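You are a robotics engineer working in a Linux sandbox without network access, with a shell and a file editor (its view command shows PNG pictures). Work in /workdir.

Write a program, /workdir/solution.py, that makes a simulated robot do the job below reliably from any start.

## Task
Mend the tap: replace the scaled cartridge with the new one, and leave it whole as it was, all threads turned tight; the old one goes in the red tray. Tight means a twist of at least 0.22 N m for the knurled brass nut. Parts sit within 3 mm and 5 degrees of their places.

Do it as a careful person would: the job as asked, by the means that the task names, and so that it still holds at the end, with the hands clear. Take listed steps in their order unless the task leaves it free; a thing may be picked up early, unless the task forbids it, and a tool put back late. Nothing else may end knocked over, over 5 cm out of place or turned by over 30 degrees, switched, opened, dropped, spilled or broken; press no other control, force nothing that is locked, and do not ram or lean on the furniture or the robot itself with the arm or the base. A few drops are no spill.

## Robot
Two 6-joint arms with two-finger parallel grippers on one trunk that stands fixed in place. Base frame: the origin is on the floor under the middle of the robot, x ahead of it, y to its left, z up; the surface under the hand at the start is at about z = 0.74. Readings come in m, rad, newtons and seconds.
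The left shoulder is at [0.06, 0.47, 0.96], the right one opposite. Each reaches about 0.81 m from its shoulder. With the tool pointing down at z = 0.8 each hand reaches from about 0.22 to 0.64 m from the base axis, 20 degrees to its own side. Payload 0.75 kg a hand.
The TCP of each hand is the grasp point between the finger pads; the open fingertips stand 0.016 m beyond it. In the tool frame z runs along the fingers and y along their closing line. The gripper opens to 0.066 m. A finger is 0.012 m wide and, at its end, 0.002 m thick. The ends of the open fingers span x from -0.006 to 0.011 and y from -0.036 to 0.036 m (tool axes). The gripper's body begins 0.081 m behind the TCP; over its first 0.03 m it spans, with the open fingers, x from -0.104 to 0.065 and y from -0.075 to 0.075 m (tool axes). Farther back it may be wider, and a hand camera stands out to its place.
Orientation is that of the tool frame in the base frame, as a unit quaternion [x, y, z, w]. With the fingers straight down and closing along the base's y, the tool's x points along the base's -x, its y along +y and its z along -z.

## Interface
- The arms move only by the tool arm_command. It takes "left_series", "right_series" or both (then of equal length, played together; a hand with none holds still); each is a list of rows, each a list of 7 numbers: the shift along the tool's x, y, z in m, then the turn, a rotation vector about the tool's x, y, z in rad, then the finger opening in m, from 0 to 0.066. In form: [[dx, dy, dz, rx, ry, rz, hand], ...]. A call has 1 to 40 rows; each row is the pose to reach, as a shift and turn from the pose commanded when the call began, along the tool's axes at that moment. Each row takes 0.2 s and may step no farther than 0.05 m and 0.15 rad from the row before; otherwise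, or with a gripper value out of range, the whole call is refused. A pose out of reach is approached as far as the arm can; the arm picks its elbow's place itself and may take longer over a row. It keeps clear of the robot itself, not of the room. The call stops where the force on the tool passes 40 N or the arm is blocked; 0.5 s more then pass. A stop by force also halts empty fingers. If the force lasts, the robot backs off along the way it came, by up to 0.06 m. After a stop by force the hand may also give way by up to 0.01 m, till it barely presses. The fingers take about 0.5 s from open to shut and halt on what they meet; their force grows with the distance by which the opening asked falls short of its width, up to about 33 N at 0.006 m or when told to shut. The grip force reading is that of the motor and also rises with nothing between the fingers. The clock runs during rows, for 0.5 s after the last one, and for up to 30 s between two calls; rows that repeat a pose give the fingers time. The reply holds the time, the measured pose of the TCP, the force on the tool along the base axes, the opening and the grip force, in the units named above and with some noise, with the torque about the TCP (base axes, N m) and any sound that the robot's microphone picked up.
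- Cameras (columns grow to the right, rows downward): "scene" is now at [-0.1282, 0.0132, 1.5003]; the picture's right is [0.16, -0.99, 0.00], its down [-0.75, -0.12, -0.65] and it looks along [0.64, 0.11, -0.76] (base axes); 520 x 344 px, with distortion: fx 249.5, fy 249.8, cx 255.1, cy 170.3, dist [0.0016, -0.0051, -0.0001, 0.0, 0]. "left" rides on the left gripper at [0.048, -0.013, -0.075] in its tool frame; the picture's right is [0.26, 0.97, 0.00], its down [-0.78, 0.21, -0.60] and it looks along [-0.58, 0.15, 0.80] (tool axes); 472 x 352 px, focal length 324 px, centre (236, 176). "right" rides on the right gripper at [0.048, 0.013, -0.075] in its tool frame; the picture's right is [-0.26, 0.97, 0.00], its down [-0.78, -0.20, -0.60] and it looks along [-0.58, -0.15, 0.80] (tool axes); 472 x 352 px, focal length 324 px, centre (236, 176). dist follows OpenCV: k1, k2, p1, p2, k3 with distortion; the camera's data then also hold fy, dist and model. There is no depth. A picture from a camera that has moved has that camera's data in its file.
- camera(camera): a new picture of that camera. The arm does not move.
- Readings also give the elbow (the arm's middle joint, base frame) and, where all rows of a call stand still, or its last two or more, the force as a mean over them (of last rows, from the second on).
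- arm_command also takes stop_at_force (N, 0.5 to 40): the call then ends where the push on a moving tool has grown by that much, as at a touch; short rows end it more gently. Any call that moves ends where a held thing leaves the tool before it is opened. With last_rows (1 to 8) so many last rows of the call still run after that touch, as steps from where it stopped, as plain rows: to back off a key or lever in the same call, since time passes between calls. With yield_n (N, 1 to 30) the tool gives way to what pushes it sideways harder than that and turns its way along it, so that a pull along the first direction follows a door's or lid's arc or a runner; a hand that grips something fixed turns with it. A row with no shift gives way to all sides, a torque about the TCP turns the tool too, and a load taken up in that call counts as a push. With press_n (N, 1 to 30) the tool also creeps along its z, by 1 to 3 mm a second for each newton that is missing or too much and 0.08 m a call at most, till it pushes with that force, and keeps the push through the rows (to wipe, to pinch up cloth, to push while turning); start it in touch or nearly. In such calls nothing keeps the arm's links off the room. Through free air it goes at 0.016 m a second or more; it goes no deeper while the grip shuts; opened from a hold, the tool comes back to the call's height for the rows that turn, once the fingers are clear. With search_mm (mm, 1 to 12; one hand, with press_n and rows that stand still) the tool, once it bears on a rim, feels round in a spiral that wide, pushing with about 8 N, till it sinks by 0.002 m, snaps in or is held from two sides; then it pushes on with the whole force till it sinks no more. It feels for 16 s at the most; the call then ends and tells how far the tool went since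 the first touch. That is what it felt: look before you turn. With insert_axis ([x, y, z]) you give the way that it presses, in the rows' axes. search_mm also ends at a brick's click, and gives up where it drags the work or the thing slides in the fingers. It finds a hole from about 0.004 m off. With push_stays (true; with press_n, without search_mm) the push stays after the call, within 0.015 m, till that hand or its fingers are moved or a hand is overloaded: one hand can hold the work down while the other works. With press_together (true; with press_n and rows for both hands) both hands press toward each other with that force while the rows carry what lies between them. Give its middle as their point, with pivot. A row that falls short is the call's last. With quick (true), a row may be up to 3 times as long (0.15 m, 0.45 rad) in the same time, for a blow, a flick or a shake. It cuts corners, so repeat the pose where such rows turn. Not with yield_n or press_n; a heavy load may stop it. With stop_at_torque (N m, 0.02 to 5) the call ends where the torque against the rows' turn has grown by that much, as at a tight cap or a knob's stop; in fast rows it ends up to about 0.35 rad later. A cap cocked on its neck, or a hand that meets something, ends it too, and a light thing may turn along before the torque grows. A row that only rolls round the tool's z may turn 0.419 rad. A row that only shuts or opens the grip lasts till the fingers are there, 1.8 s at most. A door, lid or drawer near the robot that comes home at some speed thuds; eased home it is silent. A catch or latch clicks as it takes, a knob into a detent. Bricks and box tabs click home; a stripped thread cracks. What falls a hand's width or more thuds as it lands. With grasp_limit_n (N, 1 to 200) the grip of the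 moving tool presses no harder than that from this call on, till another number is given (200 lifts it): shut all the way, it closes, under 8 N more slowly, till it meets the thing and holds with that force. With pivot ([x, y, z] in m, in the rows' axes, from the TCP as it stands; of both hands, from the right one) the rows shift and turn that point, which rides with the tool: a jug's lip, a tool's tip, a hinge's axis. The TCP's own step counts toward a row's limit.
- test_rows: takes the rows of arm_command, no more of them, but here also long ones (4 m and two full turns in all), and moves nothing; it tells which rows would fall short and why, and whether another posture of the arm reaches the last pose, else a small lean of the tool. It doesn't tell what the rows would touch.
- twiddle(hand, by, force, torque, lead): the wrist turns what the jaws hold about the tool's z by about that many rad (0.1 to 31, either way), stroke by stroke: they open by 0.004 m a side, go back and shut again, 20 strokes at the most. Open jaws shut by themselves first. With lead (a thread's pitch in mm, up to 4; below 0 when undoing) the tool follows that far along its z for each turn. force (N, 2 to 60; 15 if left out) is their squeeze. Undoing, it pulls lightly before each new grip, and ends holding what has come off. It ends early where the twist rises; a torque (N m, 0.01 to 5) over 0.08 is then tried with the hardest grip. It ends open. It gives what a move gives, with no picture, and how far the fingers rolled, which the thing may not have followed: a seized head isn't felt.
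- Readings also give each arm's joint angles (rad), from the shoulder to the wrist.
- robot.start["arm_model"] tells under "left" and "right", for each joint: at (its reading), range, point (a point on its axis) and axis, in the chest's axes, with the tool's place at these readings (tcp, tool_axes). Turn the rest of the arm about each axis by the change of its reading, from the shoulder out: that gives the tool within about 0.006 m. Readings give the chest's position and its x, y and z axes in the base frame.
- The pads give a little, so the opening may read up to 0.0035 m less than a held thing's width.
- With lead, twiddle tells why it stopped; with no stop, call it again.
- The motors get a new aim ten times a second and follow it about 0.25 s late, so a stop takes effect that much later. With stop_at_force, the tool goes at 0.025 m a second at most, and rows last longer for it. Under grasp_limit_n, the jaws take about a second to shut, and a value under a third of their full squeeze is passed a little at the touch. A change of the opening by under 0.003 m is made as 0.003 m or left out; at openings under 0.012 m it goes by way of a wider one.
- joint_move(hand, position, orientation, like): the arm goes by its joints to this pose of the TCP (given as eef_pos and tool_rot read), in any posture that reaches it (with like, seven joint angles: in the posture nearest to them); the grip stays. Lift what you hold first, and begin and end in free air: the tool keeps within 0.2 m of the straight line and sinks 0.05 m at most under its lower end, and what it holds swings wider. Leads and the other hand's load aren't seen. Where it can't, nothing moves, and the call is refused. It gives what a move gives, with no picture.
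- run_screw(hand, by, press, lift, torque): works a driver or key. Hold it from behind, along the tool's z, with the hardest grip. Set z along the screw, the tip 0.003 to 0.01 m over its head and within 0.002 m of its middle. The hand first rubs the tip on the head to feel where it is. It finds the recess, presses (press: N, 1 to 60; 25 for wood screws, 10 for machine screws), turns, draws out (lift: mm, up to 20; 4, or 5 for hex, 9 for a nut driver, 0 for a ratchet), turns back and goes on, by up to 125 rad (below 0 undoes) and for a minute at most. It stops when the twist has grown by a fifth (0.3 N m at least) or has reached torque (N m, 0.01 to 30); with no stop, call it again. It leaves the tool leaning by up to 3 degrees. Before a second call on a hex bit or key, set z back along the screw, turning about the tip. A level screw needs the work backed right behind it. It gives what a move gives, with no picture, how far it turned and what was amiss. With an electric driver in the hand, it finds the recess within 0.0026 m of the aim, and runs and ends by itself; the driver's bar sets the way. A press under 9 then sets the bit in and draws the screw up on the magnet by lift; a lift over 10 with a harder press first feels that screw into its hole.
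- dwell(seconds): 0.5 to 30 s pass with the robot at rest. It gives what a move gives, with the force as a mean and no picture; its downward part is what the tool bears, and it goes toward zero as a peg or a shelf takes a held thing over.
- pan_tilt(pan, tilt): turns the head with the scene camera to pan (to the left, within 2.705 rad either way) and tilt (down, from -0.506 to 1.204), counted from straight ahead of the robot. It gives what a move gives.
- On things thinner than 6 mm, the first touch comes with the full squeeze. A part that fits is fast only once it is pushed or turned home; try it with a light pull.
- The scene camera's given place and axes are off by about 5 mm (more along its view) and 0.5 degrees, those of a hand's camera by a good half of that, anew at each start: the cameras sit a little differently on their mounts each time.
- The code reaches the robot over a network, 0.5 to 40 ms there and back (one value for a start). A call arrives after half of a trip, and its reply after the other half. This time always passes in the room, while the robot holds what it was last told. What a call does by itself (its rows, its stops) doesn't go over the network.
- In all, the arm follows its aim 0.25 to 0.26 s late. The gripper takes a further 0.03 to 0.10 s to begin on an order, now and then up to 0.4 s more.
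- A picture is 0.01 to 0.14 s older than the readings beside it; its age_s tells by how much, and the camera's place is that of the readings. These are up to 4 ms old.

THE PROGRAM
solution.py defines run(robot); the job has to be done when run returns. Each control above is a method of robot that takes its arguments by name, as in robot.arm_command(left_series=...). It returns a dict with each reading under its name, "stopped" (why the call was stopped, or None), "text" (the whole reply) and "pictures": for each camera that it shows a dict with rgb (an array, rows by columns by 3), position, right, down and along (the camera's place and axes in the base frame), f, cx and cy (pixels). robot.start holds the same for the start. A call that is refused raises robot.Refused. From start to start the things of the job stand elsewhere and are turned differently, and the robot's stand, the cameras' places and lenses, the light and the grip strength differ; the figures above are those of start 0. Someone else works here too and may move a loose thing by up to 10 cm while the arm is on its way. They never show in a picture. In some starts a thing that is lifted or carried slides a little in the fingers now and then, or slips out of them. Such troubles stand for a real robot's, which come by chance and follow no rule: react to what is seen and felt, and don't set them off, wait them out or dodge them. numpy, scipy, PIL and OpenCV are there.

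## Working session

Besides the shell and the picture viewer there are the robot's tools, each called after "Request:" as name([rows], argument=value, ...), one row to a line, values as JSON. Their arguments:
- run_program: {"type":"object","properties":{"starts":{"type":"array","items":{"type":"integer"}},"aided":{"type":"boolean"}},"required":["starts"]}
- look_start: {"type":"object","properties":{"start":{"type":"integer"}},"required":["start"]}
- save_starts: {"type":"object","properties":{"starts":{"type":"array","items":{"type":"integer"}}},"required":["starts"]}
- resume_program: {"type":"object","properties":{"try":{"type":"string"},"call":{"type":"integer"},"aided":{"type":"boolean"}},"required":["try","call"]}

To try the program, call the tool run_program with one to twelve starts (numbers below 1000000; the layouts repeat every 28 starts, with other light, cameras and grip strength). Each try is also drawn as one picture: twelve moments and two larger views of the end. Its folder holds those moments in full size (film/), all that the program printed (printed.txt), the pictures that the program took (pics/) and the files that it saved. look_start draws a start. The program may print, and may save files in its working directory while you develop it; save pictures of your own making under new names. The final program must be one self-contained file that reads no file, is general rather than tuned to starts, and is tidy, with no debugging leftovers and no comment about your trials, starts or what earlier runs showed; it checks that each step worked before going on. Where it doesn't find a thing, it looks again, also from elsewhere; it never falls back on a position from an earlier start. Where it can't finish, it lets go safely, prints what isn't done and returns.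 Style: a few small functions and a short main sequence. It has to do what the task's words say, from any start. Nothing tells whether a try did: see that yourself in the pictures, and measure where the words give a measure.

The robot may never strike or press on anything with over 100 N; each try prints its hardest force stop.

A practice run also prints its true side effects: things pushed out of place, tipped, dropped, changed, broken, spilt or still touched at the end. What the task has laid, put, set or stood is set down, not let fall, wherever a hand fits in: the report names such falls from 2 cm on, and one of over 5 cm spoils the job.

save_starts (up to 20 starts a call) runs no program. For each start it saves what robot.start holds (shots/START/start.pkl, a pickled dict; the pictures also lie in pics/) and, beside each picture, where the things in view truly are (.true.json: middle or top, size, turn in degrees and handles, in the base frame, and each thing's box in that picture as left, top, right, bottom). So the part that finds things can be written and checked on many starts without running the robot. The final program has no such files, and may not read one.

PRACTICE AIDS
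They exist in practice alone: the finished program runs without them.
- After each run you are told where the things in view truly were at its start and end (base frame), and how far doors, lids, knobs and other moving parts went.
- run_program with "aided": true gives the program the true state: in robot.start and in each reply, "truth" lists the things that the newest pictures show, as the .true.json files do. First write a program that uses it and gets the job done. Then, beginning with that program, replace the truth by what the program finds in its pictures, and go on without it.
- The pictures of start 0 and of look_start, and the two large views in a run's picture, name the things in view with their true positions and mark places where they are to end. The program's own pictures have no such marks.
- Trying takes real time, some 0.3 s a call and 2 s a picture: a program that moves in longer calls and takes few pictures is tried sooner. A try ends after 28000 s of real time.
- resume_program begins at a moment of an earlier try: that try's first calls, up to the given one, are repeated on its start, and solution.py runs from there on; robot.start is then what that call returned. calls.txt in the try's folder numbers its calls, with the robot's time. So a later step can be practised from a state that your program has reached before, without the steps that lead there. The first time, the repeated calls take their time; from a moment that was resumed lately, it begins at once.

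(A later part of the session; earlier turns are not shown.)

Request:
run_program(starts=[3055,3056,3057,3058,3059,3060,3061,3062,3063,3064,3065,3066], aided=true)

```text
start 3055: the program ran to its end; ended at 758 s after 528 calls; force stops 0; side effects: none; picture: runs/052_start3055/film.png
truly, at the start (base frame, m): new cartridge middle [0.512, -0.23, 0.774], turned -57.0 degrees; chrome shroud middle [0.462, -0.07, 0.831], turned -90.0 degrees; tap lever middle [0.428, -0.07, 0.866], turned -90.0 degrees; red tray top [0.411, 0.161, 0.744], turned -122.0 degrees; red tray middle [0.411, 0.161, 0.752], turned -122.0 degrees; valve head middle [0.467, 0.37, 0.767], turned -90.0 degrees; valve head middle [0.387, 0.41, 0.767], turned -90.0 degrees; leaflet middle [0.696, -0.108, 0.873], turned -88.0 degrees; thermometer middle [0.557, 0.38, 0.76], turned -90.0 degrees
truly, at the end (base frame, m): chrome shroud middle [0.462, -0.07, 0.831], turned -92.0 degrees; tap lever middle [0.428, -0.07, 0.866], turned -90.0 degrees; scaled cartridge middle [0.403, 0.154, 0.778], turned -43.0 degrees; red tray top [0.411, 0.161, 0.744], turned -122.0 degrees; valve head middle [0.387, 0.41, 0.767], turned -90.0 degrees; valve head middle [0.467, 0.45, 0.767], turned -90.0 degrees; valve head middle [0.467, 0.37, 0.767], turned -90.0 degrees; air vent middle [0.557, 0.45, 0.783], turned -90.0 degrees; thermometer middle [0.557, 0.38, 0.76], turned -90.0 degrees; drilled block middle [0.557, 0.415, 0.751], turned -90.0 degrees; red tray middle [0.411, 0.161, 0.752], turned -122.0 degrees
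ALL DONE
SUM 11 steps 0 wiggles

start 3056: the program ran to its end; ended at 1215 s after 717 calls; force stops 2, the hardest at 40 N; side effects: none; picture: runs/052_start3056/film.png
truly, at the start (base frame, m): new cartridge middle [0.367, -0.047, 0.774], turned 16.0 degrees; chrome shroud middle [0.512, 0.08, 0.831], turned -90.0 degrees; tap lever middle [0.478, 0.08, 0.866], turned -90.0 degrees; red tray top [0.463, 0.261, 0.744], turned -66.0 degrees; red tray middle [0.463, 0.261, 0.752], turned -66.0 degrees; leaflet middle [0.727, 0.194, 0.873], turned -93.0 degrees; valve head middle [0.517, 0.52, 0.767], turned -90.0 degrees; valve head middle [0.437, 0.56, 0.767], turned -90.0 degrees; thermometer middle [0.607, 0.53, 0.76], turned -90.0 degrees; valve head middle [0.517, 0.6, 0.767], turned -90.0 degrees; drilled block middle [0.607, 0.565, 0.751], turned -90.0 degrees
truly, at the end (base frame, m): chrome shroud middle [0.512, 0.08, 0.831], turned -88.0 degrees; tap lever middle [0.478, 0.081, 0.866], turned -91.0 degrees; scaled cartridge middle [0.458, 0.255, 0.778], turned 62.0 degrees; red tray top [0.463, 0.261, 0.744], turned -66.0 degrees; valve head middle [0.437, 0.56, 0.767], turned -90.0 degrees; valve head middle [0.517, 0.52, 0.767], turned -90.0 degrees; red tray middle [0.463, 0.261, 0.752], turned -66.0 degrees; valve head middle [0.517, 0.6, 0.767], turned -90.0 degrees
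LOST t313.9 p[ -5.5  -0.5 186.5] tilt[13.1 -1.9] yaw-1.4 F[-4.7  4.  -1.9] M[-0.08 -0.21 -0.04] w0.0 ff21.4 stopped in row 6 (left hand): the held thi
LOST t547.4 p[ -55.8 -190.7  195.2] tilt[-0.5  0.4] yaw77.4 F[12.  11.   0.6] M[-0.26  0.13 -0.03] w52.3 ff0.0
LOST t679.3 p[ -20.9 -206.2  189. ] tilt[-26.   20.7] yaw-30.9 F[-1.7 -0.3 -6.7] M[ 0.19 -0.18 -0.15] w52.6 ff0.0
ALL DONE
SUM 15 steps 0 wiggles

start 3057: the program ran to its end; ended at 686 s after 468 calls; force stops 0; side effects: none; picture: runs/052_start3057/film.png
truly, at the start (base frame, m): new cartridge middle [0.389, -0.038, 0.774], turned -38.0 degrees; chrome shroud middle [0.412, 0.13, 0.831], turned -90.0 degrees; tap lever middle [0.378, 0.13, 0.866], turned -90.0 degrees; red tray top [0.331, 0.256, 0.744], turned -120.0 degrees; red tray middle [0.331, 0.256, 0.752], turned -120.0 degrees; leaflet middle [0.651, 0.215, 0.873], turned -94.0 degrees; valve head middle [0.417, 0.57, 0.767], turned -90.0 degrees; thermometer middle [0.507, 0.58, 0.76], turned -90.0 degrees; valve head middle [0.337, 0.61, 0.767], turned -90.0 degrees
truly, at the end (base frame, m): chrome shroud middle [0.412, 0.13, 0.831], turned -92.0 degrees; tap lever middle [0.378, 0.131, 0.866], turned -91.0 degrees; scaled cartridge middle [0.328, 0.255, 0.778], turned -128.0 degrees; red tray top [0.331, 0.256, 0.744], turned -120.0 degrees; valve head middle [0.337, 0.61, 0.767], turned -90.0 degrees; valve head middle [0.417, 0.57, 0.767], turned -90.0 degrees; red tray middle [0.331, 0.256, 0.752], turned -120.0 degrees; valve head middle [0.417, 0.65, 0.767], turned -90.0 degrees; thermometer middle [0.507, 0.58, 0.76], turned -90.0 degrees; air vent middle [0.507, 0.65, 0.783], turned -90.0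 degrees; drilled block middle [0.507, 0.615, 0.751], turned -90.0 degrees
ALL DONE
SUM 10 steps 0 wiggles

start 3058: the program ran to its end; ended at 762 s after 538 calls; force stops 0; side effects: none; picture: runs/052_start3058/film.png
truly, at the start (base frame, m): new cartridge middle [0.429, -0.136, 0.774], turned -18.0 degrees; chrome shroud middle [0.362, -0.02, 0.831], turned -90.0 degrees; tap lever middle [0.328, -0.02, 0.866], turned -90.0 degrees; red tray top [0.357, 0.161, 0.744], turned -104.0 degrees; leaflet middle [0.592, 0.046, 0.873], turned -90.0 degrees; red tray middle [0.357, 0.161, 0.752], turned -104.0 degrees
truly, at the end (base frame, m): new cartridge middle [0.361, -0.02, 0.834], turned -90.0 degrees; chrome shroud middle [0.362, -0.02, 0.831], turned -90.0 degrees; tap lever middle [0.328, -0.019, 0.866], turned -91.0 degrees; scaled cartridge middle [0.348, 0.15, 0.778], turned -24.0 degrees; red tray top [0.357, 0.161, 0.744], turned -104.0 degrees; valve head middle [0.287, 0.46, 0.767], turned -90.0 degrees; valve head middle [0.367, 0.42, 0.767], turned -90.0 degrees; valve head middle [0.367, 0.5, 0.767], turned -90.0 degrees; air vent middle [0.457, 0.5, 0.783], turned -90.0 degrees; thermometer middle [0.457, 0.43, 0.76], turned -90.0 degrees; drilled block middle [0.457, 0.465, 0.751], turned -90.0 degrees; red tray middle [0.357, 0.161, 0.752], turned -104.0 degrees
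LOST t418.6 p[ -93.4 -114.3   69.2] tilt[0.2 0.3] yaw-17.1 F[0.9 1.8 4.9] M[-0.21  0.06  0.03] w64.9 ff0.0
ALL DONE
SUM 12 steps 0 wiggles

start 3059: the program ran to its end; ended at 755 s after 524 calls; force stops 0; side effects: none; picture: runs/052_start3059/film.png
truly, at the start (base frame, m): new cartridge middle [0.284, -0.097, 0.774], turned 42.0 degrees; chrome shroud middle [0.412, -0.07, 0.831], turned -90.0 degrees; tap lever middle [0.378, -0.07, 0.866], turned -90.0 degrees; red tray top [0.335, 0.156, 0.744], turned -81.0 degrees; red tray middle [0.335, 0.156, 0.752], turned -81.0 degrees; valve head middle [0.417, 0.37, 0.767], turned -90.0 degrees; leaflet middle [0.63, -0.138, 0.873], turned -84.0 degrees; valve head middle [0.337, 0.41, 0.767], turned -90.0 degrees; thermometer middle [0.507, 0.38, 0.76], turned -90.0 degrees; valve head middle [0.417, 0.45, 0.767], turned -90.0 degrees; drilled block middle [0.507, 0.415, 0.751], turned -90.0 degrees; air vent middle [0.507, 0.45, 0.783], turned -90.0 degrees
truly, at the end (base frame, m): chrome shroud middle [0.412, -0.07, 0.831], turned -91.0 degrees; tap lever middle [0.378, -0.069, 0.866], turned -91.0 degrees; scaled cartridge middle [0.33, 0.157, 0.778], turned -110.0 degrees; red tray top [0.335, 0.156, 0.744], turned -81.0 degrees; valve head middle [0.337, 0.41, 0.767], turned -90.0 degrees; valve head middle [0.417, 0.45, 0.767], turned -90.0 degrees; valve head middle [0.417, 0.37, 0.767], turned -90.0 degrees; air vent middle [0.507, 0.45, 0.783], turned -90.0 degrees; thermometer middle [0.507, 0.38, 0.76], turned -90.0 degrees; drilled block middle [0.507, 0.415, 0.751], turned -90.0 degrees; red tray middle [0.335, 0.156, 0.752], turned -81.0 degrees
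ALL DONE
SUM 11 steps 1 wiggles

start 3060: the program ran to its end; ended at 908 s after 586 calls; force stops 0; side effects: none; picture: runs/052_start3060/film.png
truly, at the start (base frame, m): new cartridge middle [0.335, -0.129, 0.774], turned 60.0 degrees; chrome shroud middle [0.462, 0.08, 0.831], turned -90.0 degrees; tap lever middle [0.428, 0.08, 0.866], turned -90.0 degrees; red tray top [0.395, 0.3, 0.744], turned -115.0 degrees; red tray middle [0.395, 0.3, 0.752], turned -115.0 degrees; leaflet middle [0.657, 0.027, 0.873], turned -95.0 degrees; valve head middle [0.467, 0.52, 0.767], turned -90.0 degrees; valve head middle [0.387, 0.56, 0.767], turned -90.0 degrees
truly, at the end (base frame, m): chrome shroud middle [0.462, 0.08, 0.831], turned -90.0 degrees; tap lever middle [0.428, 0.081, 0.866], turned -91.0 degrees; scaled cartridge middle [0.389, 0.296, 0.778], turned -117.0 degrees; red tray top [0.396, 0.3, 0.744], turned -115.0 degrees; valve head middle [0.387, 0.56, 0.767], turned -90.0 degrees; valve head middle [0.467, 0.52, 0.767], turned -90.0 degrees; red tray middle [0.396, 0.3, 0.752], turned -115.0 degrees; valve head middle [0.467, 0.6, 0.767], turned -90.0 degrees; thermometer middle [0.557, 0.53, 0.76], turned -90.0 degrees; air vent middle [0.557, 0.6, 0.783], turned -90.0 degrees
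truly, parts that move: element tester range dial turns from 0 (shut) to 150 (open) degrees: 0 at the start, 0 to 0 on the way, 0 at the end
LOST t783.2 p[ 99.2 264.8  66.8] tilt[ 0.3 -0.1] yaw58.0 F[ 3.  -1.4  3.9] M[ 0.14  0.26 -0.01] w66.0 ff0.0
ALL DONE
SUM 13 steps 0 wiggles

start 3061: the program ran to its end; ended at 788 s after 526 calls; force stops 0; side effects: none; picture: runs/052_start3061/film.png
truly, at the start (base frame, m): new cartridge middle [0.411, -0.146, 0.774], turned 159.0 degrees; chrome shroud middle [0.462, 0.03, 0.831], turned -90.0 degrees; tap lever middle [0.428, 0.03, 0.866], turned -90.0 degrees; red tray top [0.349, 0.232, 0.744], turned -95.0 degrees; red tray middle [0.349, 0.232, 0.752], turned -95.0 degrees; leaflet middle [0.681, 0.11, 0.873], turned -98.0 degrees; valve head middle [0.467, 0.47, 0.767], turned -90.0 degrees; valve head middle [0.387, 0.51, 0.767], turned -90.0 degrees; thermometer middle [0.557, 0.48, 0.76], turned -90.0 degrees
truly, at the end (base frame, m): chrome shroud middle [0.462, 0.03, 0.831], turned -90.0 degrees; tap lever middle [0.428, 0.028, 0.866], turned -88.0 degrees; scaled cartridge middle [0.338, 0.226, 0.778], turned -130.0 degrees; red tray top [0.349, 0.232, 0.744], turned -95.0 degrees; valve head middle [0.387, 0.51, 0.767], turned -90.0 degrees; valve head middle [0.467, 0.47, 0.767], turned -90.0 degrees; valve head middle [0.467, 0.55, 0.767], turned -90.0 degrees; red tray middle [0.349, 0.232, 0.752], turned -95.0 degrees; air vent middle [0.557, 0.55, 0.783], turned -90.0 degrees; thermometer middle [0.557, 0.48, 0.76], turned -90.0 degrees; drilled block middle [0.557, 0.515, 0.751], turned -90.0 degrees
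ALL DONE
SUM 11 steps 0 wiggles

start 3062: the program ran to its end; ended at 817 s after 563 calls; force stops 0; side effects: none; picture: runs/052_start3062/film.png
truly, at the start (base frame, m): new cartridge middle [0.365, -0.301, 0.774], turned 124.0 degrees; chrome shroud middle [0.462, -0.07, 0.831], turned -90.0 degrees; tap lever middle [0.428, -0.07, 0.866], turned -90.0 degrees; red tray top [0.392, 0.142, 0.744], turned -114.0 degrees; red tray middle [0.392, 0.142, 0.752], turned -114.0 degrees; valve head middle [0.467, 0.37, 0.767], turned -90.0 degrees; valve head middle [0.387, 0.41, 0.767], turned -90.0 degrees; leaflet middle [0.666, -0.077, 0.873], turned -93.0 degrees; thermometer middle [0.557, 0.38, 0.76], turned -90.0 degrees; valve head middle [0.467, 0.45, 0.767], turned -90.0 degrees
truly, at the end (base frame, m): chrome shroud middle [0.462, -0.07, 0.831], turned -90.0 degrees; tap lever middle [0.428, -0.07, 0.866], turned -89.0 degrees; scaled cartridge middle [0.395, 0.138, 0.778], turned -135.0 degrees; red tray top [0.392, 0.142, 0.744], turned -114.0 degrees; valve head middle [0.387, 0.41, 0.767], turned -90.0 degrees; valve head middle [0.467, 0.45, 0.767], turned -90.0 degrees; valve head middle [0.467, 0.37, 0.767], turned -90.0 degrees; air vent middle [0.557, 0.45, 0.783], turned -90.0 degrees; thermometer middle [0.557, 0.38, 0.76], turned -90.0 degrees; drilled block middle [0.557, 0.415, 0.751], turned -90.0 degrees
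ALL DONE
SUM 12 steps 2 wiggles

start 3063: the program ran to its end; ended at 743 s after 509 calls; force stops 0; side effects: none; picture: runs/052_start3063/film.png
truly, at the start (base frame, m): new cartridge middle [0.299, -0.161, 0.774], turned -164.0 degrees; chrome shroud middle [0.412, -0.07, 0.831], turned -90.0 degrees; tap lever middle [0.378, -0.07, 0.866], turned -90.0 degrees; red tray top [0.374, 0.145, 0.744], turned -104.0 degrees; red tray middle [0.374, 0.145, 0.752], turned -104.0 degrees; leaflet middle [0.623, -0.03, 0.873], turned -85.0 degrees; valve head middle [0.417, 0.37, 0.767], turned -90.0 degrees; valve head middle [0.337, 0.41, 0.767], turned -90.0 degrees; thermometer middle [0.507, 0.38, 0.76], turned -90.0 degrees; valve head middle [0.417, 0.45, 0.767], turned -90.0 degrees; drilled block middle [0.507, 0.415, 0.751], turned -90.0 degrees; air vent middle [0.507, 0.45, 0.783], turned -90.0 degrees
truly, at the end (base frame, m): chrome shroud middle [0.412, -0.07, 0.831], turned -88.0 degrees; tap lever middle [0.378, -0.07, 0.866], turned -91.0 degrees; scaled cartridge middle [0.365, 0.142, 0.778], turned -26.0 degrees; red tray top [0.374, 0.145, 0.744], turned -104.0 degrees; valve head middle [0.337, 0.41, 0.767], turned -90.0 degrees; valve head middle [0.417, 0.45, 0.767], turned -90.0 degrees; valve head middle [0.417, 0.37, 0.767], turned -90.0 degrees; air vent middle [0.507, 0.45, 0.783], turned -90.0 degrees; thermometer middle [0.507, 0.38, 0.76], turned -90.0 degrees; drilled block middle [0.507, 0.415, 0.751], turned -90.0 degrees; red tray middle [0.374, 0.145, 0.752], turned -104.0 degrees
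ALL DONE
SUM 11 steps 0 wiggles

start 3064: the program ran to its end; ended at 660 s after 452 calls; force stops 0; side effects: none; picture: runs/052_start3064/film.png
truly, at the start (base frame, m): new cartridge middle [0.534, -0.191, 0.774], turned 7.0 degrees; chrome shroud middle [0.462, -0.22, 0.831], turned -90.0 degrees; tap lever middle [0.428, -0.22, 0.866], turned -90.0 degrees; red tray top [0.349, -0.022, 0.744], turned -104.0 degrees; red tray middle [0.349, -0.022, 0.752], turned -104.0 degrees; valve head middle [0.467, 0.22, 0.767], turned -90.0 degrees; valve head middle [0.387, 0.26, 0.767], turned -90.0 degrees; thermometer middle [0.557, 0.23, 0.76], turned -90.0 degrees; valve head middle [0.467, 0.3, 0.767], turned -90.0 degrees; air vent middle [0.557, 0.3, 0.783], turned -90.0 degrees; drilled block middle [0.557, 0.265, 0.751], turned -90.0 degrees
truly, at the end (base frame, m): new cartridge middle [0.461, -0.22, 0.834], turned -91.0 degrees; chrome shroud middle [0.462, -0.22, 0.831], turned -88.0 degrees; tap lever middle [0.428, -0.219, 0.866], turned -91.0 degrees; scaled cartridge middle [0.349, -0.024, 0.778], turned -34.0 degrees; red tray top [0.349, -0.022, 0.744], turned -104.0 degrees; valve head middle [0.387, 0.26, 0.767], turned -90.0 degrees; valve head middle [0.467, 0.3, 0.767], turned -90.0 degrees; valve head middle [0.467, 0.22, 0.767], turned -90.0 degrees; air vent middle [0.557, 0.3, 0.783], turned -90.0 degrees
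ALL DONE
SUM 10 steps 0 wiggles

start 3065: the program ran to its end; ended at 1164 s after 818 calls; force stops 0; side effects: none; picture: runs/052_start3065/film.png
truly, at the start (base frame, m): new cartridge middle [0.277, -0.219, 0.774], turned 107.0 degrees; chrome shroud middle [0.412, -0.07, 0.831], turned -90.0 degrees; tap lever middle [0.378, -0.07, 0.866], turned -90.0 degrees; red tray top [0.391, 0.169, 0.744], turned -108.0 degrees; red tray middle [0.391, 0.169, 0.752], turned -108.0 degrees; leaflet middle [0.612, -0.001, 0.873], turned -85.0 degrees; valve head middle [0.417, 0.37, 0.767], turned -90.0 degrees; valve head middle [0.337, 0.41, 0.767], turned -90.0 degrees; thermometer middle [0.507, 0.38, 0.76], turned -90.0 degrees; valve head middle [0.417, 0.45, 0.767], turned -90.0 degrees; drilled block middle [0.507, 0.415, 0.751], turned -90.0 degrees; air vent middle [0.507, 0.45, 0.783], turned -90.0 degrees
truly, at the end (base frame, m): new cartridge middle [0.337, -0.189, 0.774], turned -46.0 degrees; knurled brass nut middle [0.294, 0.004, 0.756], turned -74.0 degrees; chrome shroud middle [0.506, -0.274, 0.761], turned 139.0 degrees; tap lever middle [0.385, -0.247, 0.752], turned -55.0 degrees; scaled cartridge middle [0.394, 0.174, 0.778], turned -132.0 degrees; red tray top [0.391, 0.169, 0.744], turned -108.0 degrees; valve head middle [0.337, 0.41, 0.767], turned -90.0 degrees; valve head middle [0.417, 0.45, 0.767], turned -90.0 degrees; valve head middle [0.417, 0.37, 0.767], turned -90.0 degrees; air vent middle [0.507, 0.45, 0.783], turned -90.0 degrees; thermometer middle [0.507, 0.38, 0.76], turned -90.0 degrees; drilled block middle [0.507, 0.415, 0.751], turned -90.0 degrees; red tray middle [0.391, 0.169,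 0.752], turned -108.0 degrees
LOST t389.2 p[-145.1  -34.3  119.4] tilt[ 3.8 -7.2] yaw-60.8 F[-6.8 18.7 -2.7] M[-0.21 -0.11  0.  ] w0.0 ff24.9 stopped in row 4 (left hand): the held
FAILED it went wrong each time
SUM 16 steps 20 wiggles

start 3066: the program ran to its end; ended at 762 s after 513 calls; force stops 0; side effects: none; picture: runs/052_start3066/film.png
truly, at the start (base frame, m): new cartridge middle [0.44, -0.247, 0.774], turned 22.0 degrees; chrome shroud middle [0.462, -0.07, 0.831], turned -90.0 degrees; tap lever middle [0.428, -0.07, 0.866], turned -90.0 degrees; red tray top [0.466, 0.122, 0.744], turned -96.0 degrees; red tray middle [0.466, 0.122, 0.752], turned -96.0 degrees; valve head middle [0.467, 0.37, 0.767], turned -90.0 degrees; valve head middle [0.387, 0.41, 0.767], turned -90.0 degrees; leaflet middle [0.664, -0.129, 0.873], turned -88.0 degrees; thermometer middle [0.557, 0.38, 0.76], turned -90.0 degrees
truly, at the end (base frame, m): chrome shroud middle [0.462, -0.07, 0.831], turned -90.0 degrees; tap lever middle [0.428, -0.071, 0.866], turned -89.0 degrees; scaled cartridge middle [0.458, 0.12, 0.778], turned -42.0 degrees; red tray top [0.466, 0.122, 0.744], turned -96.0 degrees; valve head middle [0.387, 0.41, 0.767], turned -90.0 degrees; valve head middle [0.467, 0.45, 0.767], turned -90.0 degrees; valve head middle [0.467, 0.37, 0.767], turned -90.0 degrees; air vent middle [0.557, 0.45, 0.783], turned -90.0 degrees; thermometer middle [0.557, 0.38, 0.76], turned -90.0 degrees; drilled block middle [0.557, 0.415, 0.751], turned -90.0 degrees
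ALL DONE
SUM 11 steps 1 wiggles
```

```bash
cd /workdir && grep -v "slide" runs/052_start3065/log.txt | grep -v '^ \[' | cut -c1-200 | sed -n '/STEP discard/,$p' | head -110
```

```text
STEP discard old cartridge
   SEEN see old cartridge 0.68 p[ 0.2 -0.  57.7] yaw0.9 tilt[-0.  0.] moved[ 0.2 -0.  -2.3] TRUTHERR[-0.3 -0.  -2.3] 1 truetilt 0 call 188
   SEEN see old cartridge 0.65 p[ 2.5 -0.5 55.3] yaw0.3 tilt[0.1 0.1] moved[ 2.3 -0.5 -2.4] TRUTHERR[ 2.  -0.5 -4.7] 0 truetilt 0 call 193
shut t284.0 p[  2.5  -0.4 121.9] tilt[-0.1  0. ] yaw0.3 F[6.8 8.4 1.4] M[-0.11  0.27 -0.02] w7.8 ff31.5
   SEEN hand [0.43, 0.59, 0.59] old cartridge 0.59 p[-142.6  -36.9  130.2] yaw-60.6 tilt[-2.3  4. ] moved[ 0.6 -1.7 -1. ] TRUTHERR[ 0.7 -0.5 -0.8] 0 truetilt 5 call 208
   SEEN see old cartridge 0.66 p[-143.9  -35.    -1. ] yaw-60.7 tilt[-0.3  0.1] moved[ 0.5 -0.5 -0.1] TRUTHERR[-0.6  1.4 -1. ] 0 truetilt 0 call 220
STEP discard old cartridge
calib left 4 81.5 0.08351915754404492 [-0.   -1.02  0.07  0.13  0.89 -0.22] [ 0.0043  0.0006 -0.0029] [ 0.4112 -0.0683  0.7525]
   SEEN see old cartridge 0.76 p[-143.3  -35.7   -2.3] yaw-60.7 tilt[-0.7  0.4] moved[ 0.6 -0.7 -1.3] TRUTHERR[-0.   0.6 -2.3] 0 truetilt 0 call 236
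   SEEN see old cartridge 0.72 p[-143.   -36.    -2.6] yaw-60.2 tilt[-0.6  0.3] moved[ 0.3 -0.3 -0.2] TRUTHERR[ 0.3  0.4 -2.6] 1 truetilt 0 call 241
shut t385.5 p[-145.4  -35.2   68.1] tilt[ 3.9 -7.2] yaw-60.9 F[-4.4 15.3 -0.9] M[-0.17 -0.1  -0.02] w7.8 ff32.0
LOST t389.2 p[-145.1  -34.3  119.4] tilt[ 3.8 -7.2] yaw-60.8 F[-6.8 18.7 -2.7] M[-0.21 -0.11  0.  ] w0.0 ff24.9 stopped in row 4 (left hand): the held thing left the tool; the commanded pose is now th
CP lost246 246
STEP discard old cartridge
   SEEN scan True old cartridge 0.73 p[-147.3  -38.6   -0.5] yaw-53.9 tilt[-0.2 -0. ] moved[ -2.8  -2.7 -49.3] TRUTHERR[-0.1  0.7 -0.5] 6 truetilt 0 call 256
   SEEN see old cartridge 0.76 p[-146.3  -39.4   -2.5] yaw-59.6 tilt[-0.8  0.4] moved[ 1.  -0.8 -2. ] TRUTHERR[ 0.9 -0.1 -2.5] 0 truetilt 0 call 262
   SEEN see old cartridge 0.69 p[-146.3  -39.5   -2.6] yaw-59.5 tilt[-0.7  0.4] moved[ 0.  -0.1 -0. ] TRUTHERR[ 0.9 -0.2 -2.6] 0 truetilt 0 call 267
shut t435.1 p[-147.8  -40.    70.7] tilt[ 5.7 -9.7] yaw-59.6 F[ 1.7 -6.1  0.2] M[ 0.25 -0.   -0.01] w7.8 ff31.8
   SEEN hand [0.57, 0.57, 0.54] old cartridge 0.57 p[-15.1 242.4 122.8] yaw-41.5 tilt[-0.5 -0.3] moved[ 0.7  0.1 -0.3] TRUTHERR[-1.2  0.4 -4.2] 0 truetilt 1 call 277
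   SEEN see old cartridge 0.66 p[-16.7 243.    0.3] yaw-44.1 tilt[-0.3 -0.3] moved[-0.3 -0.1  1. ] TRUTHERR[ 0.2 -0.  -3.7] -2 truetilt 0 call 292
CP s4 295
STEP put_on new cartridge
   SEEN scan True new cartridge 0.81 p[-135.6 -148.9   -0.6] yaw-163.4 tilt[-0.3  0.1] moved[ 14.1 -11.4  -0.6] TRUTHERR[ 0.8  0.6 -0.6] -0 truetilt 0 call 300
   SEEN see new cartridge 0.86 p[-135.6 -148.     0.1] yaw-164.8 tilt[-0.2  0.1] moved[0.  0.8 0.7] TRUTHERR[0.8 1.4 0.1] -2 truetilt 0 call 303
   SEEN see new cartridge 0.84 p[-135.8 -148.1   -0.8] yaw-164.2 tilt[-0.   0.1] moved[-0.2 -0.1 -0.9] TRUTHERR[ 0.7  1.3 -0.8] -1 truetilt 0 call 308
shut t497.9 p[-138.5 -146.    65.4] tilt[-0.6  0.5] yaw-164.6 F[ 0.8 -1.2  1.7] M[-0.15  0.09 -0.08] w7.8 ff31.9
   SEEN hand [0.63, 0.62, 0.63] new cartridge 0.63 p[ -5.3  -0.9 118.8] yaw0.3 tilt[1.3 0.4] moved[0.3 0.4 0.1] TRUTHERR[-0.8  0.1 -1.2] 0 truetilt 1 call 320
wiggle t517.6 p[  0.5   0.  145.9] tilt[ 0.5 -0.2] yaw-0.3 F[15.4 13.8  5. ] M[-0.18  0.19  0.01] w7.8 ff32.3 err[-1.2 -0.4 19.9] [ 0.5 -0.1  0.2]
wiggle t521.7 p[ -2.2   2.7 146.2] tilt[-0.  -0.1] yaw-0.3 F[12.  13.7  5. ] M[-0.11  0.33 -0.02] w7.8 ff32.3 err[-3.9  2.3 20.1] [0.6 0.5 0.2]
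   SEEN hand [0.34, 0.66, 0.64] new cartridge 0.66 p[ -85.  -125.5  129.3] yaw46.5 tilt[10.9  7.2] moved[-9.5 -7.7  2.6] TRUTHERR[-7.  -3.6  0.3] 0 truetilt 13 call 341
   SEEN see new cartridge 0.85 p[ -72.1 -117.3   -1.1] yaw44.6 tilt[0.3 0.2] moved[-0.8  0.9 -0.4] TRUTHERR[-0.2 -0.3 -1.1] -0 truetilt 0 call 352
STEP put_on new cartridge
   SEEN see new cartridge 0.85 p[ -72.1 -117.4   -0.5] yaw42.6 tilt[0.1 0.2] moved[ 0.  -0.2  0.6] TRUTHERR[-0.2 -0.5 -0.5] -2 truetilt 0 call 355
   SEEN see new cartridge 0.77 p[ -71.7 -117.    -1.1] yaw44.3 tilt[-0.1  0.2] moved[ 0.4  0.4 -0.6] TRUTHERR[ 0.2 -0.1 -1.1] -1 truetilt 0 call 360
shut t568.7 p[ -75.9 -114.    63. ] tilt[-0.7  0.5] yaw44.4 F[-0.3 -0.3  0.1] M[ 0.16 -0.24  0.04] w7.8 ff32.1
   SEEN hand [0.62, 0.61, 0.62] new cartridge 0.62 p[ -7.7  -1.7 122.3] yaw-0.1 tilt[1.3 0.2] moved[-0.9 -1.   0.1] TRUTHERR[-1.2  0.3 -1.7] -0 truetilt 1 call 373
wiggle t588.2 p[ -1.8   1.8 143.8] tilt[-0.6  1.6] yaw0.5 F[3.3 3.6 3.4] M[-0.    0.25  0.03] w7.8 ff32.1 err[-1.8  1.8 19.9] [0.7 0.5 0. ]
wiggle t592.3 p[ -0.3   0.3 143.1] tilt[-0.7  1.3] yaw0.4 F[4.2 1.3 2.3] M[ 0.25 -0.09  0.07] w7.8 ff31.7 err[-0.4  0.3 19.2] [ 0.4  0.5 -0.1]
   SEEN hand [0.58, 0.58, 0.58] new cartridge 0.58 p[ -78.1 -119.5  127.3] yaw44.5 tilt[2.8 2. ] moved[-2.1 -1.   0.5] TRUTHERR[-2.1 -0.5 -1.7] -0 truetilt 4 call 391
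   SEEN see new cartridge 0.87 p[ -71.1 -118.7   -0.7] yaw43.0 tilt[-0.2  0.4] moved[-0.8  0.4  0.4] TRUTHERR[-0.1 -0.8 -0.7] -1 truetilt 0 call 402
STEP put_on new cartridge
   SEEN see new cartridge 0.87 p[ -71.  -118.5   -0.4] yaw43.3 tilt[-0.1  0.4] moved[0.1 0.2 0.3] TRUTHERR[-0.1 -0.5 -0.4] -1 truetilt 0 call 405
   SEEN see new cartridge 0.79 p[ -70.8 -118.3   -1. ] yaw43.7 tilt[-0.1  0.2] moved[ 0.2  0.2 -0.7] TRUTHERR[ 0.1 -0.3 -1. ] -0 truetilt 0 call 410
shut t631.6 p[ -75.7 -114.9   65.5] tilt[-0.7  0.8] yaw43.0 F[-1.6 -2.5 -0.6] M[ 0.17 -0.23  0.05] w7.8 ff31.7
   SEEN hand [0.6, 0.61, 0.6] new cartridge 0.60 p[ -6.6   0.3 121.5] yaw-0.6 tilt[1.8 0.3] moved[-1.2 -1.1  0.4] TRUTHERR[-1.1  0.4 -1.5] 0 truetilt 2 call 419
wiggle t648.9 p[  0.5  -0.4 144.8] tilt[0.3 1.6] yaw-0.1 F[14.5 13.1  3.4] M[-0.1   0.15 -0.01] w7.8 ff31.9 err[ 1.1 -0.3 18.8] [ 0.5  0.2 -0.1]
wiggle t653.0 p[ -1.9  -0.  145.4] tilt[0.2 1.6] yaw-0.1 F[14.  13.9  4.2] M[-0.19  0.21  0.01] w7.8 ff32.2 err[-1.3  0.1 19.4] [ 0.6  0.2 -0.1]
   SEEN hand [0.35, 0.52, 0.62] new cartridge 0.62 p[ -84.9 -124.9  127.9] yaw44.3 tilt[8.9 8.1] moved[-8.7 -7.7  3.9] TRUTHERR[-6.  -4.9  0.9] -1 truetilt 12 call 442
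   SEEN see new cartridge 0.87 p[ -75.4 -114.5   -0.2] yaw44.2 tilt[-0.3  0.2] moved[-3.9  4.5 -0.6] TRUTHERR[-0.4 -0.5 -0.2] -1 truetilt 0 call 452
STEP put_on new cartridge
   SEEN see new cartridge 0.84 p[ -75.5 -114.3   -0.5] yaw43.0 tilt[-0.   0.3] moved[-0.2  0.2 -0.3] TRUTHERR[-0.6 -0.3 -0.5] -2 truetilt 0 call 455
   SEEN see new cartridge 0.80 p[ -75.2 -113.8   -1.5] yaw44.4 tilt[-0.1  0.3] moved[ 0.3  0.4 -1. ] TRUTHERR[-0.3  0.1 -1.5] -1 truetilt 0 call 460
shut t700.6 p[ -81.2 -112.1   62.2] tilt[-0.7  0.4] yaw44.2 F[6.4 5.3 1.7] M[-0.3   0.1   0.05] w7.8 ff31.9
   SEEN hand [0.53, 0.53, 0.53] new cartridge 0.53 p[ -6.6  -2.7 123.9] yaw0.1 tilt[0.9 0.3] moved[ 0.5 -0.8  1.3] TRUTHERR[-1.1  0.3 -0.1] 0 truetilt 1 call 472
wiggle t718.9 p[ -5.7   0.  143.6] tilt[-0.7  1.5] yaw-0.1 F[13.3 14.1  4.2] M[-0.08  0.22  0.  ] w7.8 ff32.2 err[-2.5  0.1 21.3] [0.7 0.2 0.1]
wiggle t723.0 p[ -6.    2.  143.6] tilt[-1.1  1.3] yaw-0.2 F[5.9 7.7 3.2] M[-0.01  0.24  0.03] w7.8 ff31.6 err[-2.9  2.  21.3] [0.6 0.6 0.1]
   SEEN hand [0.54, 0.55, 0.55] new cartridge 0.54 p[ -75.7 -115.9  128. ] yaw45.1 tilt[1.1 0.5] moved[-0.7  0.  -0.6] TRUTHERR[-0.8  0.1 -1. ] 0 truetilt 2 call 490
   SEEN see new cartridge 0.87 p[ -75.7 -116.6   -0.4] yaw41.8 tilt[-0.2  0.1] moved[-4.2  1.7  0.4] TRUTHERR[ 0.2  0.4 -0.4] -1 truetilt 0 call 501
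STEP put_on new cartridge
   SEEN see new cartridge 0.86 p[ -75.9 -116.8   -0.2] yaw41.6 tilt[-0.1  0.3] moved[-0.2 -0.2  0.2] TRUTHERR[ 0.   0.2 -0.2] -1 truetilt 0 call 504
   SEEN see new cartridge 0.79 p[ -75.6 -116.2   -0.7] yaw42.7 tilt[-0.1  0.1] moved[ 0.3  0.6 -0.5] TRUTHERR[ 0.3  0.8 -0.7] -0 truetilt 0 call 509
shut t766.9 p[ -79.7 -112.3   64.6] tilt[-0.6  0.4] yaw42.4 F[ 1.1  1.6 -0.3] M[ 0.05 -0.01 -0.06] w7.8 ff31.7
   SEEN hand [0.6, 0.61, 0.61] new cartridge 0.60 p[ -8.1  -3.2 121.5] yaw-0.7 tilt[1.7 0.1] moved[-0.6 -0.8  0.9] TRUTHERR[-1.6 -0.1 -1.5] 0 truetilt 2 call 522
wiggle t784.4 p[ -2.9   2.3 144.3] tilt[-0.2  1.5] yaw0.5 F[11.2 10.2  7.2] M[-0.24  0.41  0.03] w7.8 ff31.9 err[-2.7  2.3 20. ] [0.8 0.3 0.1]
wiggle t788.5 p[ -2.3   1.4 144.1] tilt[-0.3  1.3] yaw0.4 F[13.  13.8  4.7] M[-0.07  0.24 -0.02] w7.8 ff31.8 err[-2.1  1.4 19.8] [0.6 0.4 0. ]
   SEEN hand [0.5, 0.56, 0.57] new cartridge 0.56 p[ -80.5 -120.9  127. ] yaw45.2 tilt[5.2 3.9] moved[-4.3 -3.6  0.5] TRUTHERR[-3.6 -2.  -1. ] 0 truetilt 7 call 542
   SEEN see new cartridge 0.88 p[ -74.3 -117.9   -0.5] yaw43.4 tilt[-0.3  0.3] moved[-2.4  2.2  0.7] TRUTHERR[-0.4  0.1 -0.5] -1 truetilt 0 call 553
STEP put_on new cartridge
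   SEEN see new cartridge 0.85 p[ -74.3 -117.9   -0.5] yaw43.0 tilt[-0.2  0.3] moved[ 0.1 -0.  -0.1] TRUTHERR[-0.3  0.  -0.5] -1 truetilt 0 call 556
   SEEN see new cartridge 0.78 p[ -74.5 -117.5   -1.1] yaw43.7 tilt[-0.2  0.2] moved[-0.2  0.4 -0.6] TRUTHERR[-0.5  0.4 -1.1] -0 truetilt 0 call 561
shut t834.0 p[ -78.6 -115.2   62. ] tilt[-0.5  0.3] yaw43.5 F[5.2 4.9 2.9] M[-0.17  0.11 -0.07] w7.8 ff32.3
   SEEN hand [0.54, 0.57, 0.56] new cartridge 0.54 p[ -6.3  -1.4 123.3] yaw0.1 tilt[1.  0.3] moved[ 0.3 -0.7 -1.3] TRUTHERR[-1.8 -0.4  0.3] 0 truetilt 1 call 573
wiggle t851.5 p[  0.5  -0.1 144.3] tilt[-0.3  1.5] yaw-0.2 F[13.6 10.8  1.5] M[-0.03 -0.22  0.1 ] w7.8 ff31.9 err[ 2.   0.  19.9] [ 0.7 -0.1 -0.1]
wiggle t855.6 p[ -2.8  -0.3 144.9] tilt[-0.3  1.7] yaw0.1 F[15.3 14.8  3.6] M[-0.12  0.17 -0.04] w7.8 ff32.4 err[-1.3 -0.2 20.6] [ 1.  -0.1  0.1]
   SEEN hand [0.34, 0.58, 0.59] new cartridge 0.58 p[ -83.8 -125.5  128.5] yaw44.8 tilt[8.2 7.7] moved[-7.2 -6.7  1.3] TRUTHERR[-4.9 -4.6  0.5] -0 truetilt 11 call 595
   SEEN see new cartridge 0.88 p[ -71.5 -119.1   -0.2] yaw44.4 tilt[-0.4  0.1] moved[-0.8  1.4  0.3] TRUTHERR[-0.5 -0.1 -0.2] -1 truetilt 0 call 606
STEP put_on new cartridge
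   SEEN see new cartridge 0.85 p[ -71.6 -119.3   -0.4] yaw44.0 tilt[-0.1  0.3] moved[-0.1 -0.3 -0.1] TRUTHERR[-0.7 -0.4 -0.4] -1 truetilt 0 call 609
   SEEN see new cartridge 0.80 p[ -71.2 -118.8   -0.9] yaw44.5 tilt[-0.2  0.2] moved[ 0.4  0.5 -0.6] TRUTHERR[-0.3  0.2 -0.9] -0 truetilt 0 call 614
shut t902.5 p[ -75.6 -113.2   64. ] tilt[-0.5  0.7] yaw44.9 F[2.  0.6 1.9] M[-0.06  0.13  0.  ] w7.8 ff32.0
   SEEN hand [0.61, 0.61, 0.61] new cartridge 0.61 p[ -5.3  -0.6 124.9] yaw-0.0 tilt[1.5 0.4] moved[-0.2 -1.   0.7] TRUTHERR[-1.8 -0.6 -1.1] -0 truetilt 2 call 626
wiggle t920.2 p[ -1.4   1.5 144.2] tilt[0.2 1.7] yaw0.6 F[12.9 12.7  5.1] M[-0.1   0.21 -0.01] w7.8 ff32.2 err[-2.3  1.8 20.2] [0.6 0.1 0.1]
wiggle t924.3 p[ -1.9   2.2 144.4] tilt[-0.3  1.7] yaw0.8 F[12.1 11.4  4.8] M[-0.2   0.33  0.02] w7.8 ff32.2 err[-2.8  2.4 20.4] [0.6 0.6 0.3]
   SEEN hand [0.6, 0.66, 0.66] new cartridge 0.66 p[ -80.4 -121.6  126.8] yaw44.6 tilt[4.9 4.2] moved[-4.4 -3.  -0.1] TRUTHERR[-3.4 -1.6 -1.2] -0 truetilt 7 call 644
   SEEN see new cartridge 0.87 p[ -74.7 -116.8   -0.7] yaw43.4 tilt[-0.2  0.3] moved[-3.8  3.2  0.7] TRUTHERR[-0.8  0.2 -0.7] -1 truetilt 0 call 655
STEP put_on new cartridge
   SEEN see new cartridge 0.83 p[ -74.6 -117.    -0. ] yaw43.2 tilt[-0.2  0.4] moved[ 0.2 -0.3  0.6] TRUTHERR[-0.6 -0.1 -0. ] -1 truetilt 0 call 658
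   SEEN see new cartridge 0.81 p[ -74.5 -116.6   -1.1] yaw43.2 tilt[-0.   0.3] moved[ 0.1  0.4 -1. ] TRUTHERR[-0.6  0.3 -1.1] -1 truetilt 0 call 663
shut t966.7 p[ -78.4 -115.1   63.1] tilt[-0.7  0.1] yaw43.1 F[-0.6 -1.1  0.2] M[ 0.2  -0.23 -0.02] w7.8 ff32.2
   SEEN hand [0.56, 0.57, 0.57] new cartridge 0.56 p[ -7.4  -1.5 120.4] yaw-0.0 tilt[1.3 0.4] moved[-0.1 -1.  -0.1] TRUTHERR[-0.9 -0.5 -1.6] -0 truetilt 1 call 675
wiggle t983.1 p[ -4.3   1.6 146.7] tilt[-0.6  1.3] yaw-0.0 F[ 0.8 -1.5 -1.4] M[ 0.12 -0.04  0.04] w7.8 ff32.1 err[-2.5  1.6 22.4] [0.5 0.3 0.1]
wiggle t987.2 p[ -3.8   1.4 146.2] tilt[-0.7  1.4] yaw-0.0 F[13.4 13.2  2.4] M[-0.19  0.13  0.03] w7.8 ff31.3 err[-2.   1.4 21.9] [0.6 0.4 0.1]
   SEEN hand [0.32, 0.6, 0.59] new cartridge 0.60 p[ -83.6 -125.7  128.6] yaw45.0 tilt[8.4 7.4] moved[-8.4 -6.9  0.9] TRUTHERR[-5.6 -3.8  0.6] -0 truetilt 11 call 697
   SEEN see new cartridge 0.87 p[ -76.6 -116.    -0.8] yaw43.1 tilt[-0.2  0.2] moved[-4.7  4.8 -0.4] TRUTHERR[-0.7 -0.1 -0.8] -2 truetilt 0 call 708
STEP put_on new cartridge
   SEEN see new cartridge 0.87 p[ -76.5 -115.9   -0.1] yaw43.5 tilt[-0.2  0.4] moved[0.1 0.2 0.7] TRUTHERR[-0.5  0.1 -0.1] -1 truetilt 0 call 711
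   SEEN see new cartridge 0.79 p[ -76.5 -115.7   -0.9] yaw43.8 tilt[-0.2  0.3] moved[-0.   0.2 -0.7] TRUTHERR[-0.6  0.3 -0.9] -1 truetilt 0 call 716
shut t1035.0 p[ -83.3 -112.4   64.1] tilt[-1.1  0.2] yaw44.3 F[2.  1.2 1.1] M[-0.22  0.09  0.01] w7.8 ff32.2
   SEEN hand [0.54, 0.52, 0.53] new cartridge 0.54 p[ -5.4  -2.7 120.9] yaw0.3 tilt[1.4 0.3] moved[ 0.2 -0.9  0.5] TRUTHERR[-0.9  0.3 -1.1] 0 truetilt 1 call 728
wiggle t1053.5 p[ -5.9   1.3 144.3] tilt[-0.8  1.7] yaw0.6 F[3.4 2.4 0.5] M[ 0.18 -0.2   0.06] w7.8 ff32.6 err[-3.1  1.5 20. ] [0.7 0.2 0.2]
wiggle t1057.6 p[ -5.8   0.5 144.5] tilt[-0.8  1.8] yaw0.7 F[14.6 14.7  3.3] M[-0.12  0.18  0.01] w7.8 ff31.8 err[-2.9  0.7 20.1] [0.8 0.3 0.3]
   SEEN hand [0.46, 0.56, 0.56] new cartridge 0.56 p[ -79.9 -122.6  129.7] yaw45.9 tilt[5.2 3.9] moved[-4.8 -3.3  1. ] TRUTHERR[-3.  -1.7 -0.3] 1 truetilt 7 call 750
   SEEN see new cartridge 0.87 p[ -71.8 -116.6   -0.5] yaw41.6 tilt[-0.2  0.2] moved[-2.1  2.2 -0. ] TRUTHERR[ 0.1  0.4 -0.5] -1 truetilt 0 call 761
STEP put_on new cartridge
   SEEN see new cartridge 0.87 p[ -72.  -116.4   -0.1] yaw41.4 tilt[-0.2  0.2] moved[-0.1  0.1  0.4] TRUTHERR[-0.1  0.5 -0.1] -2 truetilt 0 call 764
   SEEN see new cartridge 0.81 p[ -71.4 -116.6   -1. ] yaw42.0 tilt[-0.2  0.2] moved[ 0.6 -0.1 -0.9] TRUTHERR[ 0.5  0.4 -1. ] -1 truetilt 0 call 769
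shut t1104.7 p[ -75.4 -115.1   61.9] tilt[-0.8  0.3] yaw42.2 F[2.4 2.6 0.5] M[ 0.07 -0.1   0.02] w7.8 ff31.9
   SEEN hand [0.53, 0.54, 0.54] new cartridge 0.53 p[ -5.4  -1.4 123.7] yaw0.3 tilt[1.3 0.3] moved[-0.4 -0.8 -0.1] TRUTHERR[-0.9 -0.4 -1.3] 0 truetilt 1 call 781
wiggle t1121.2 p[ -5.6   1.6 144. ] tilt[-0.9  1.4] yaw0.4 F[7.  7.8 1.5] M[-0.05  0.13  0.  ] w7.8 ff32.1 err[-4.   1.7 21. ] [0.5 0.6 0.3]
wiggle t1125.3 p[ -5.8   0.8 144.1] tilt[-0.6  1.6] yaw0.2 F[11.9 12.6  5.3] M[-0.34  0.33  0.  ] w7.8 ff31.8 err[-4.2  0.9 21.1] [0.7 0.3 0.1]
```

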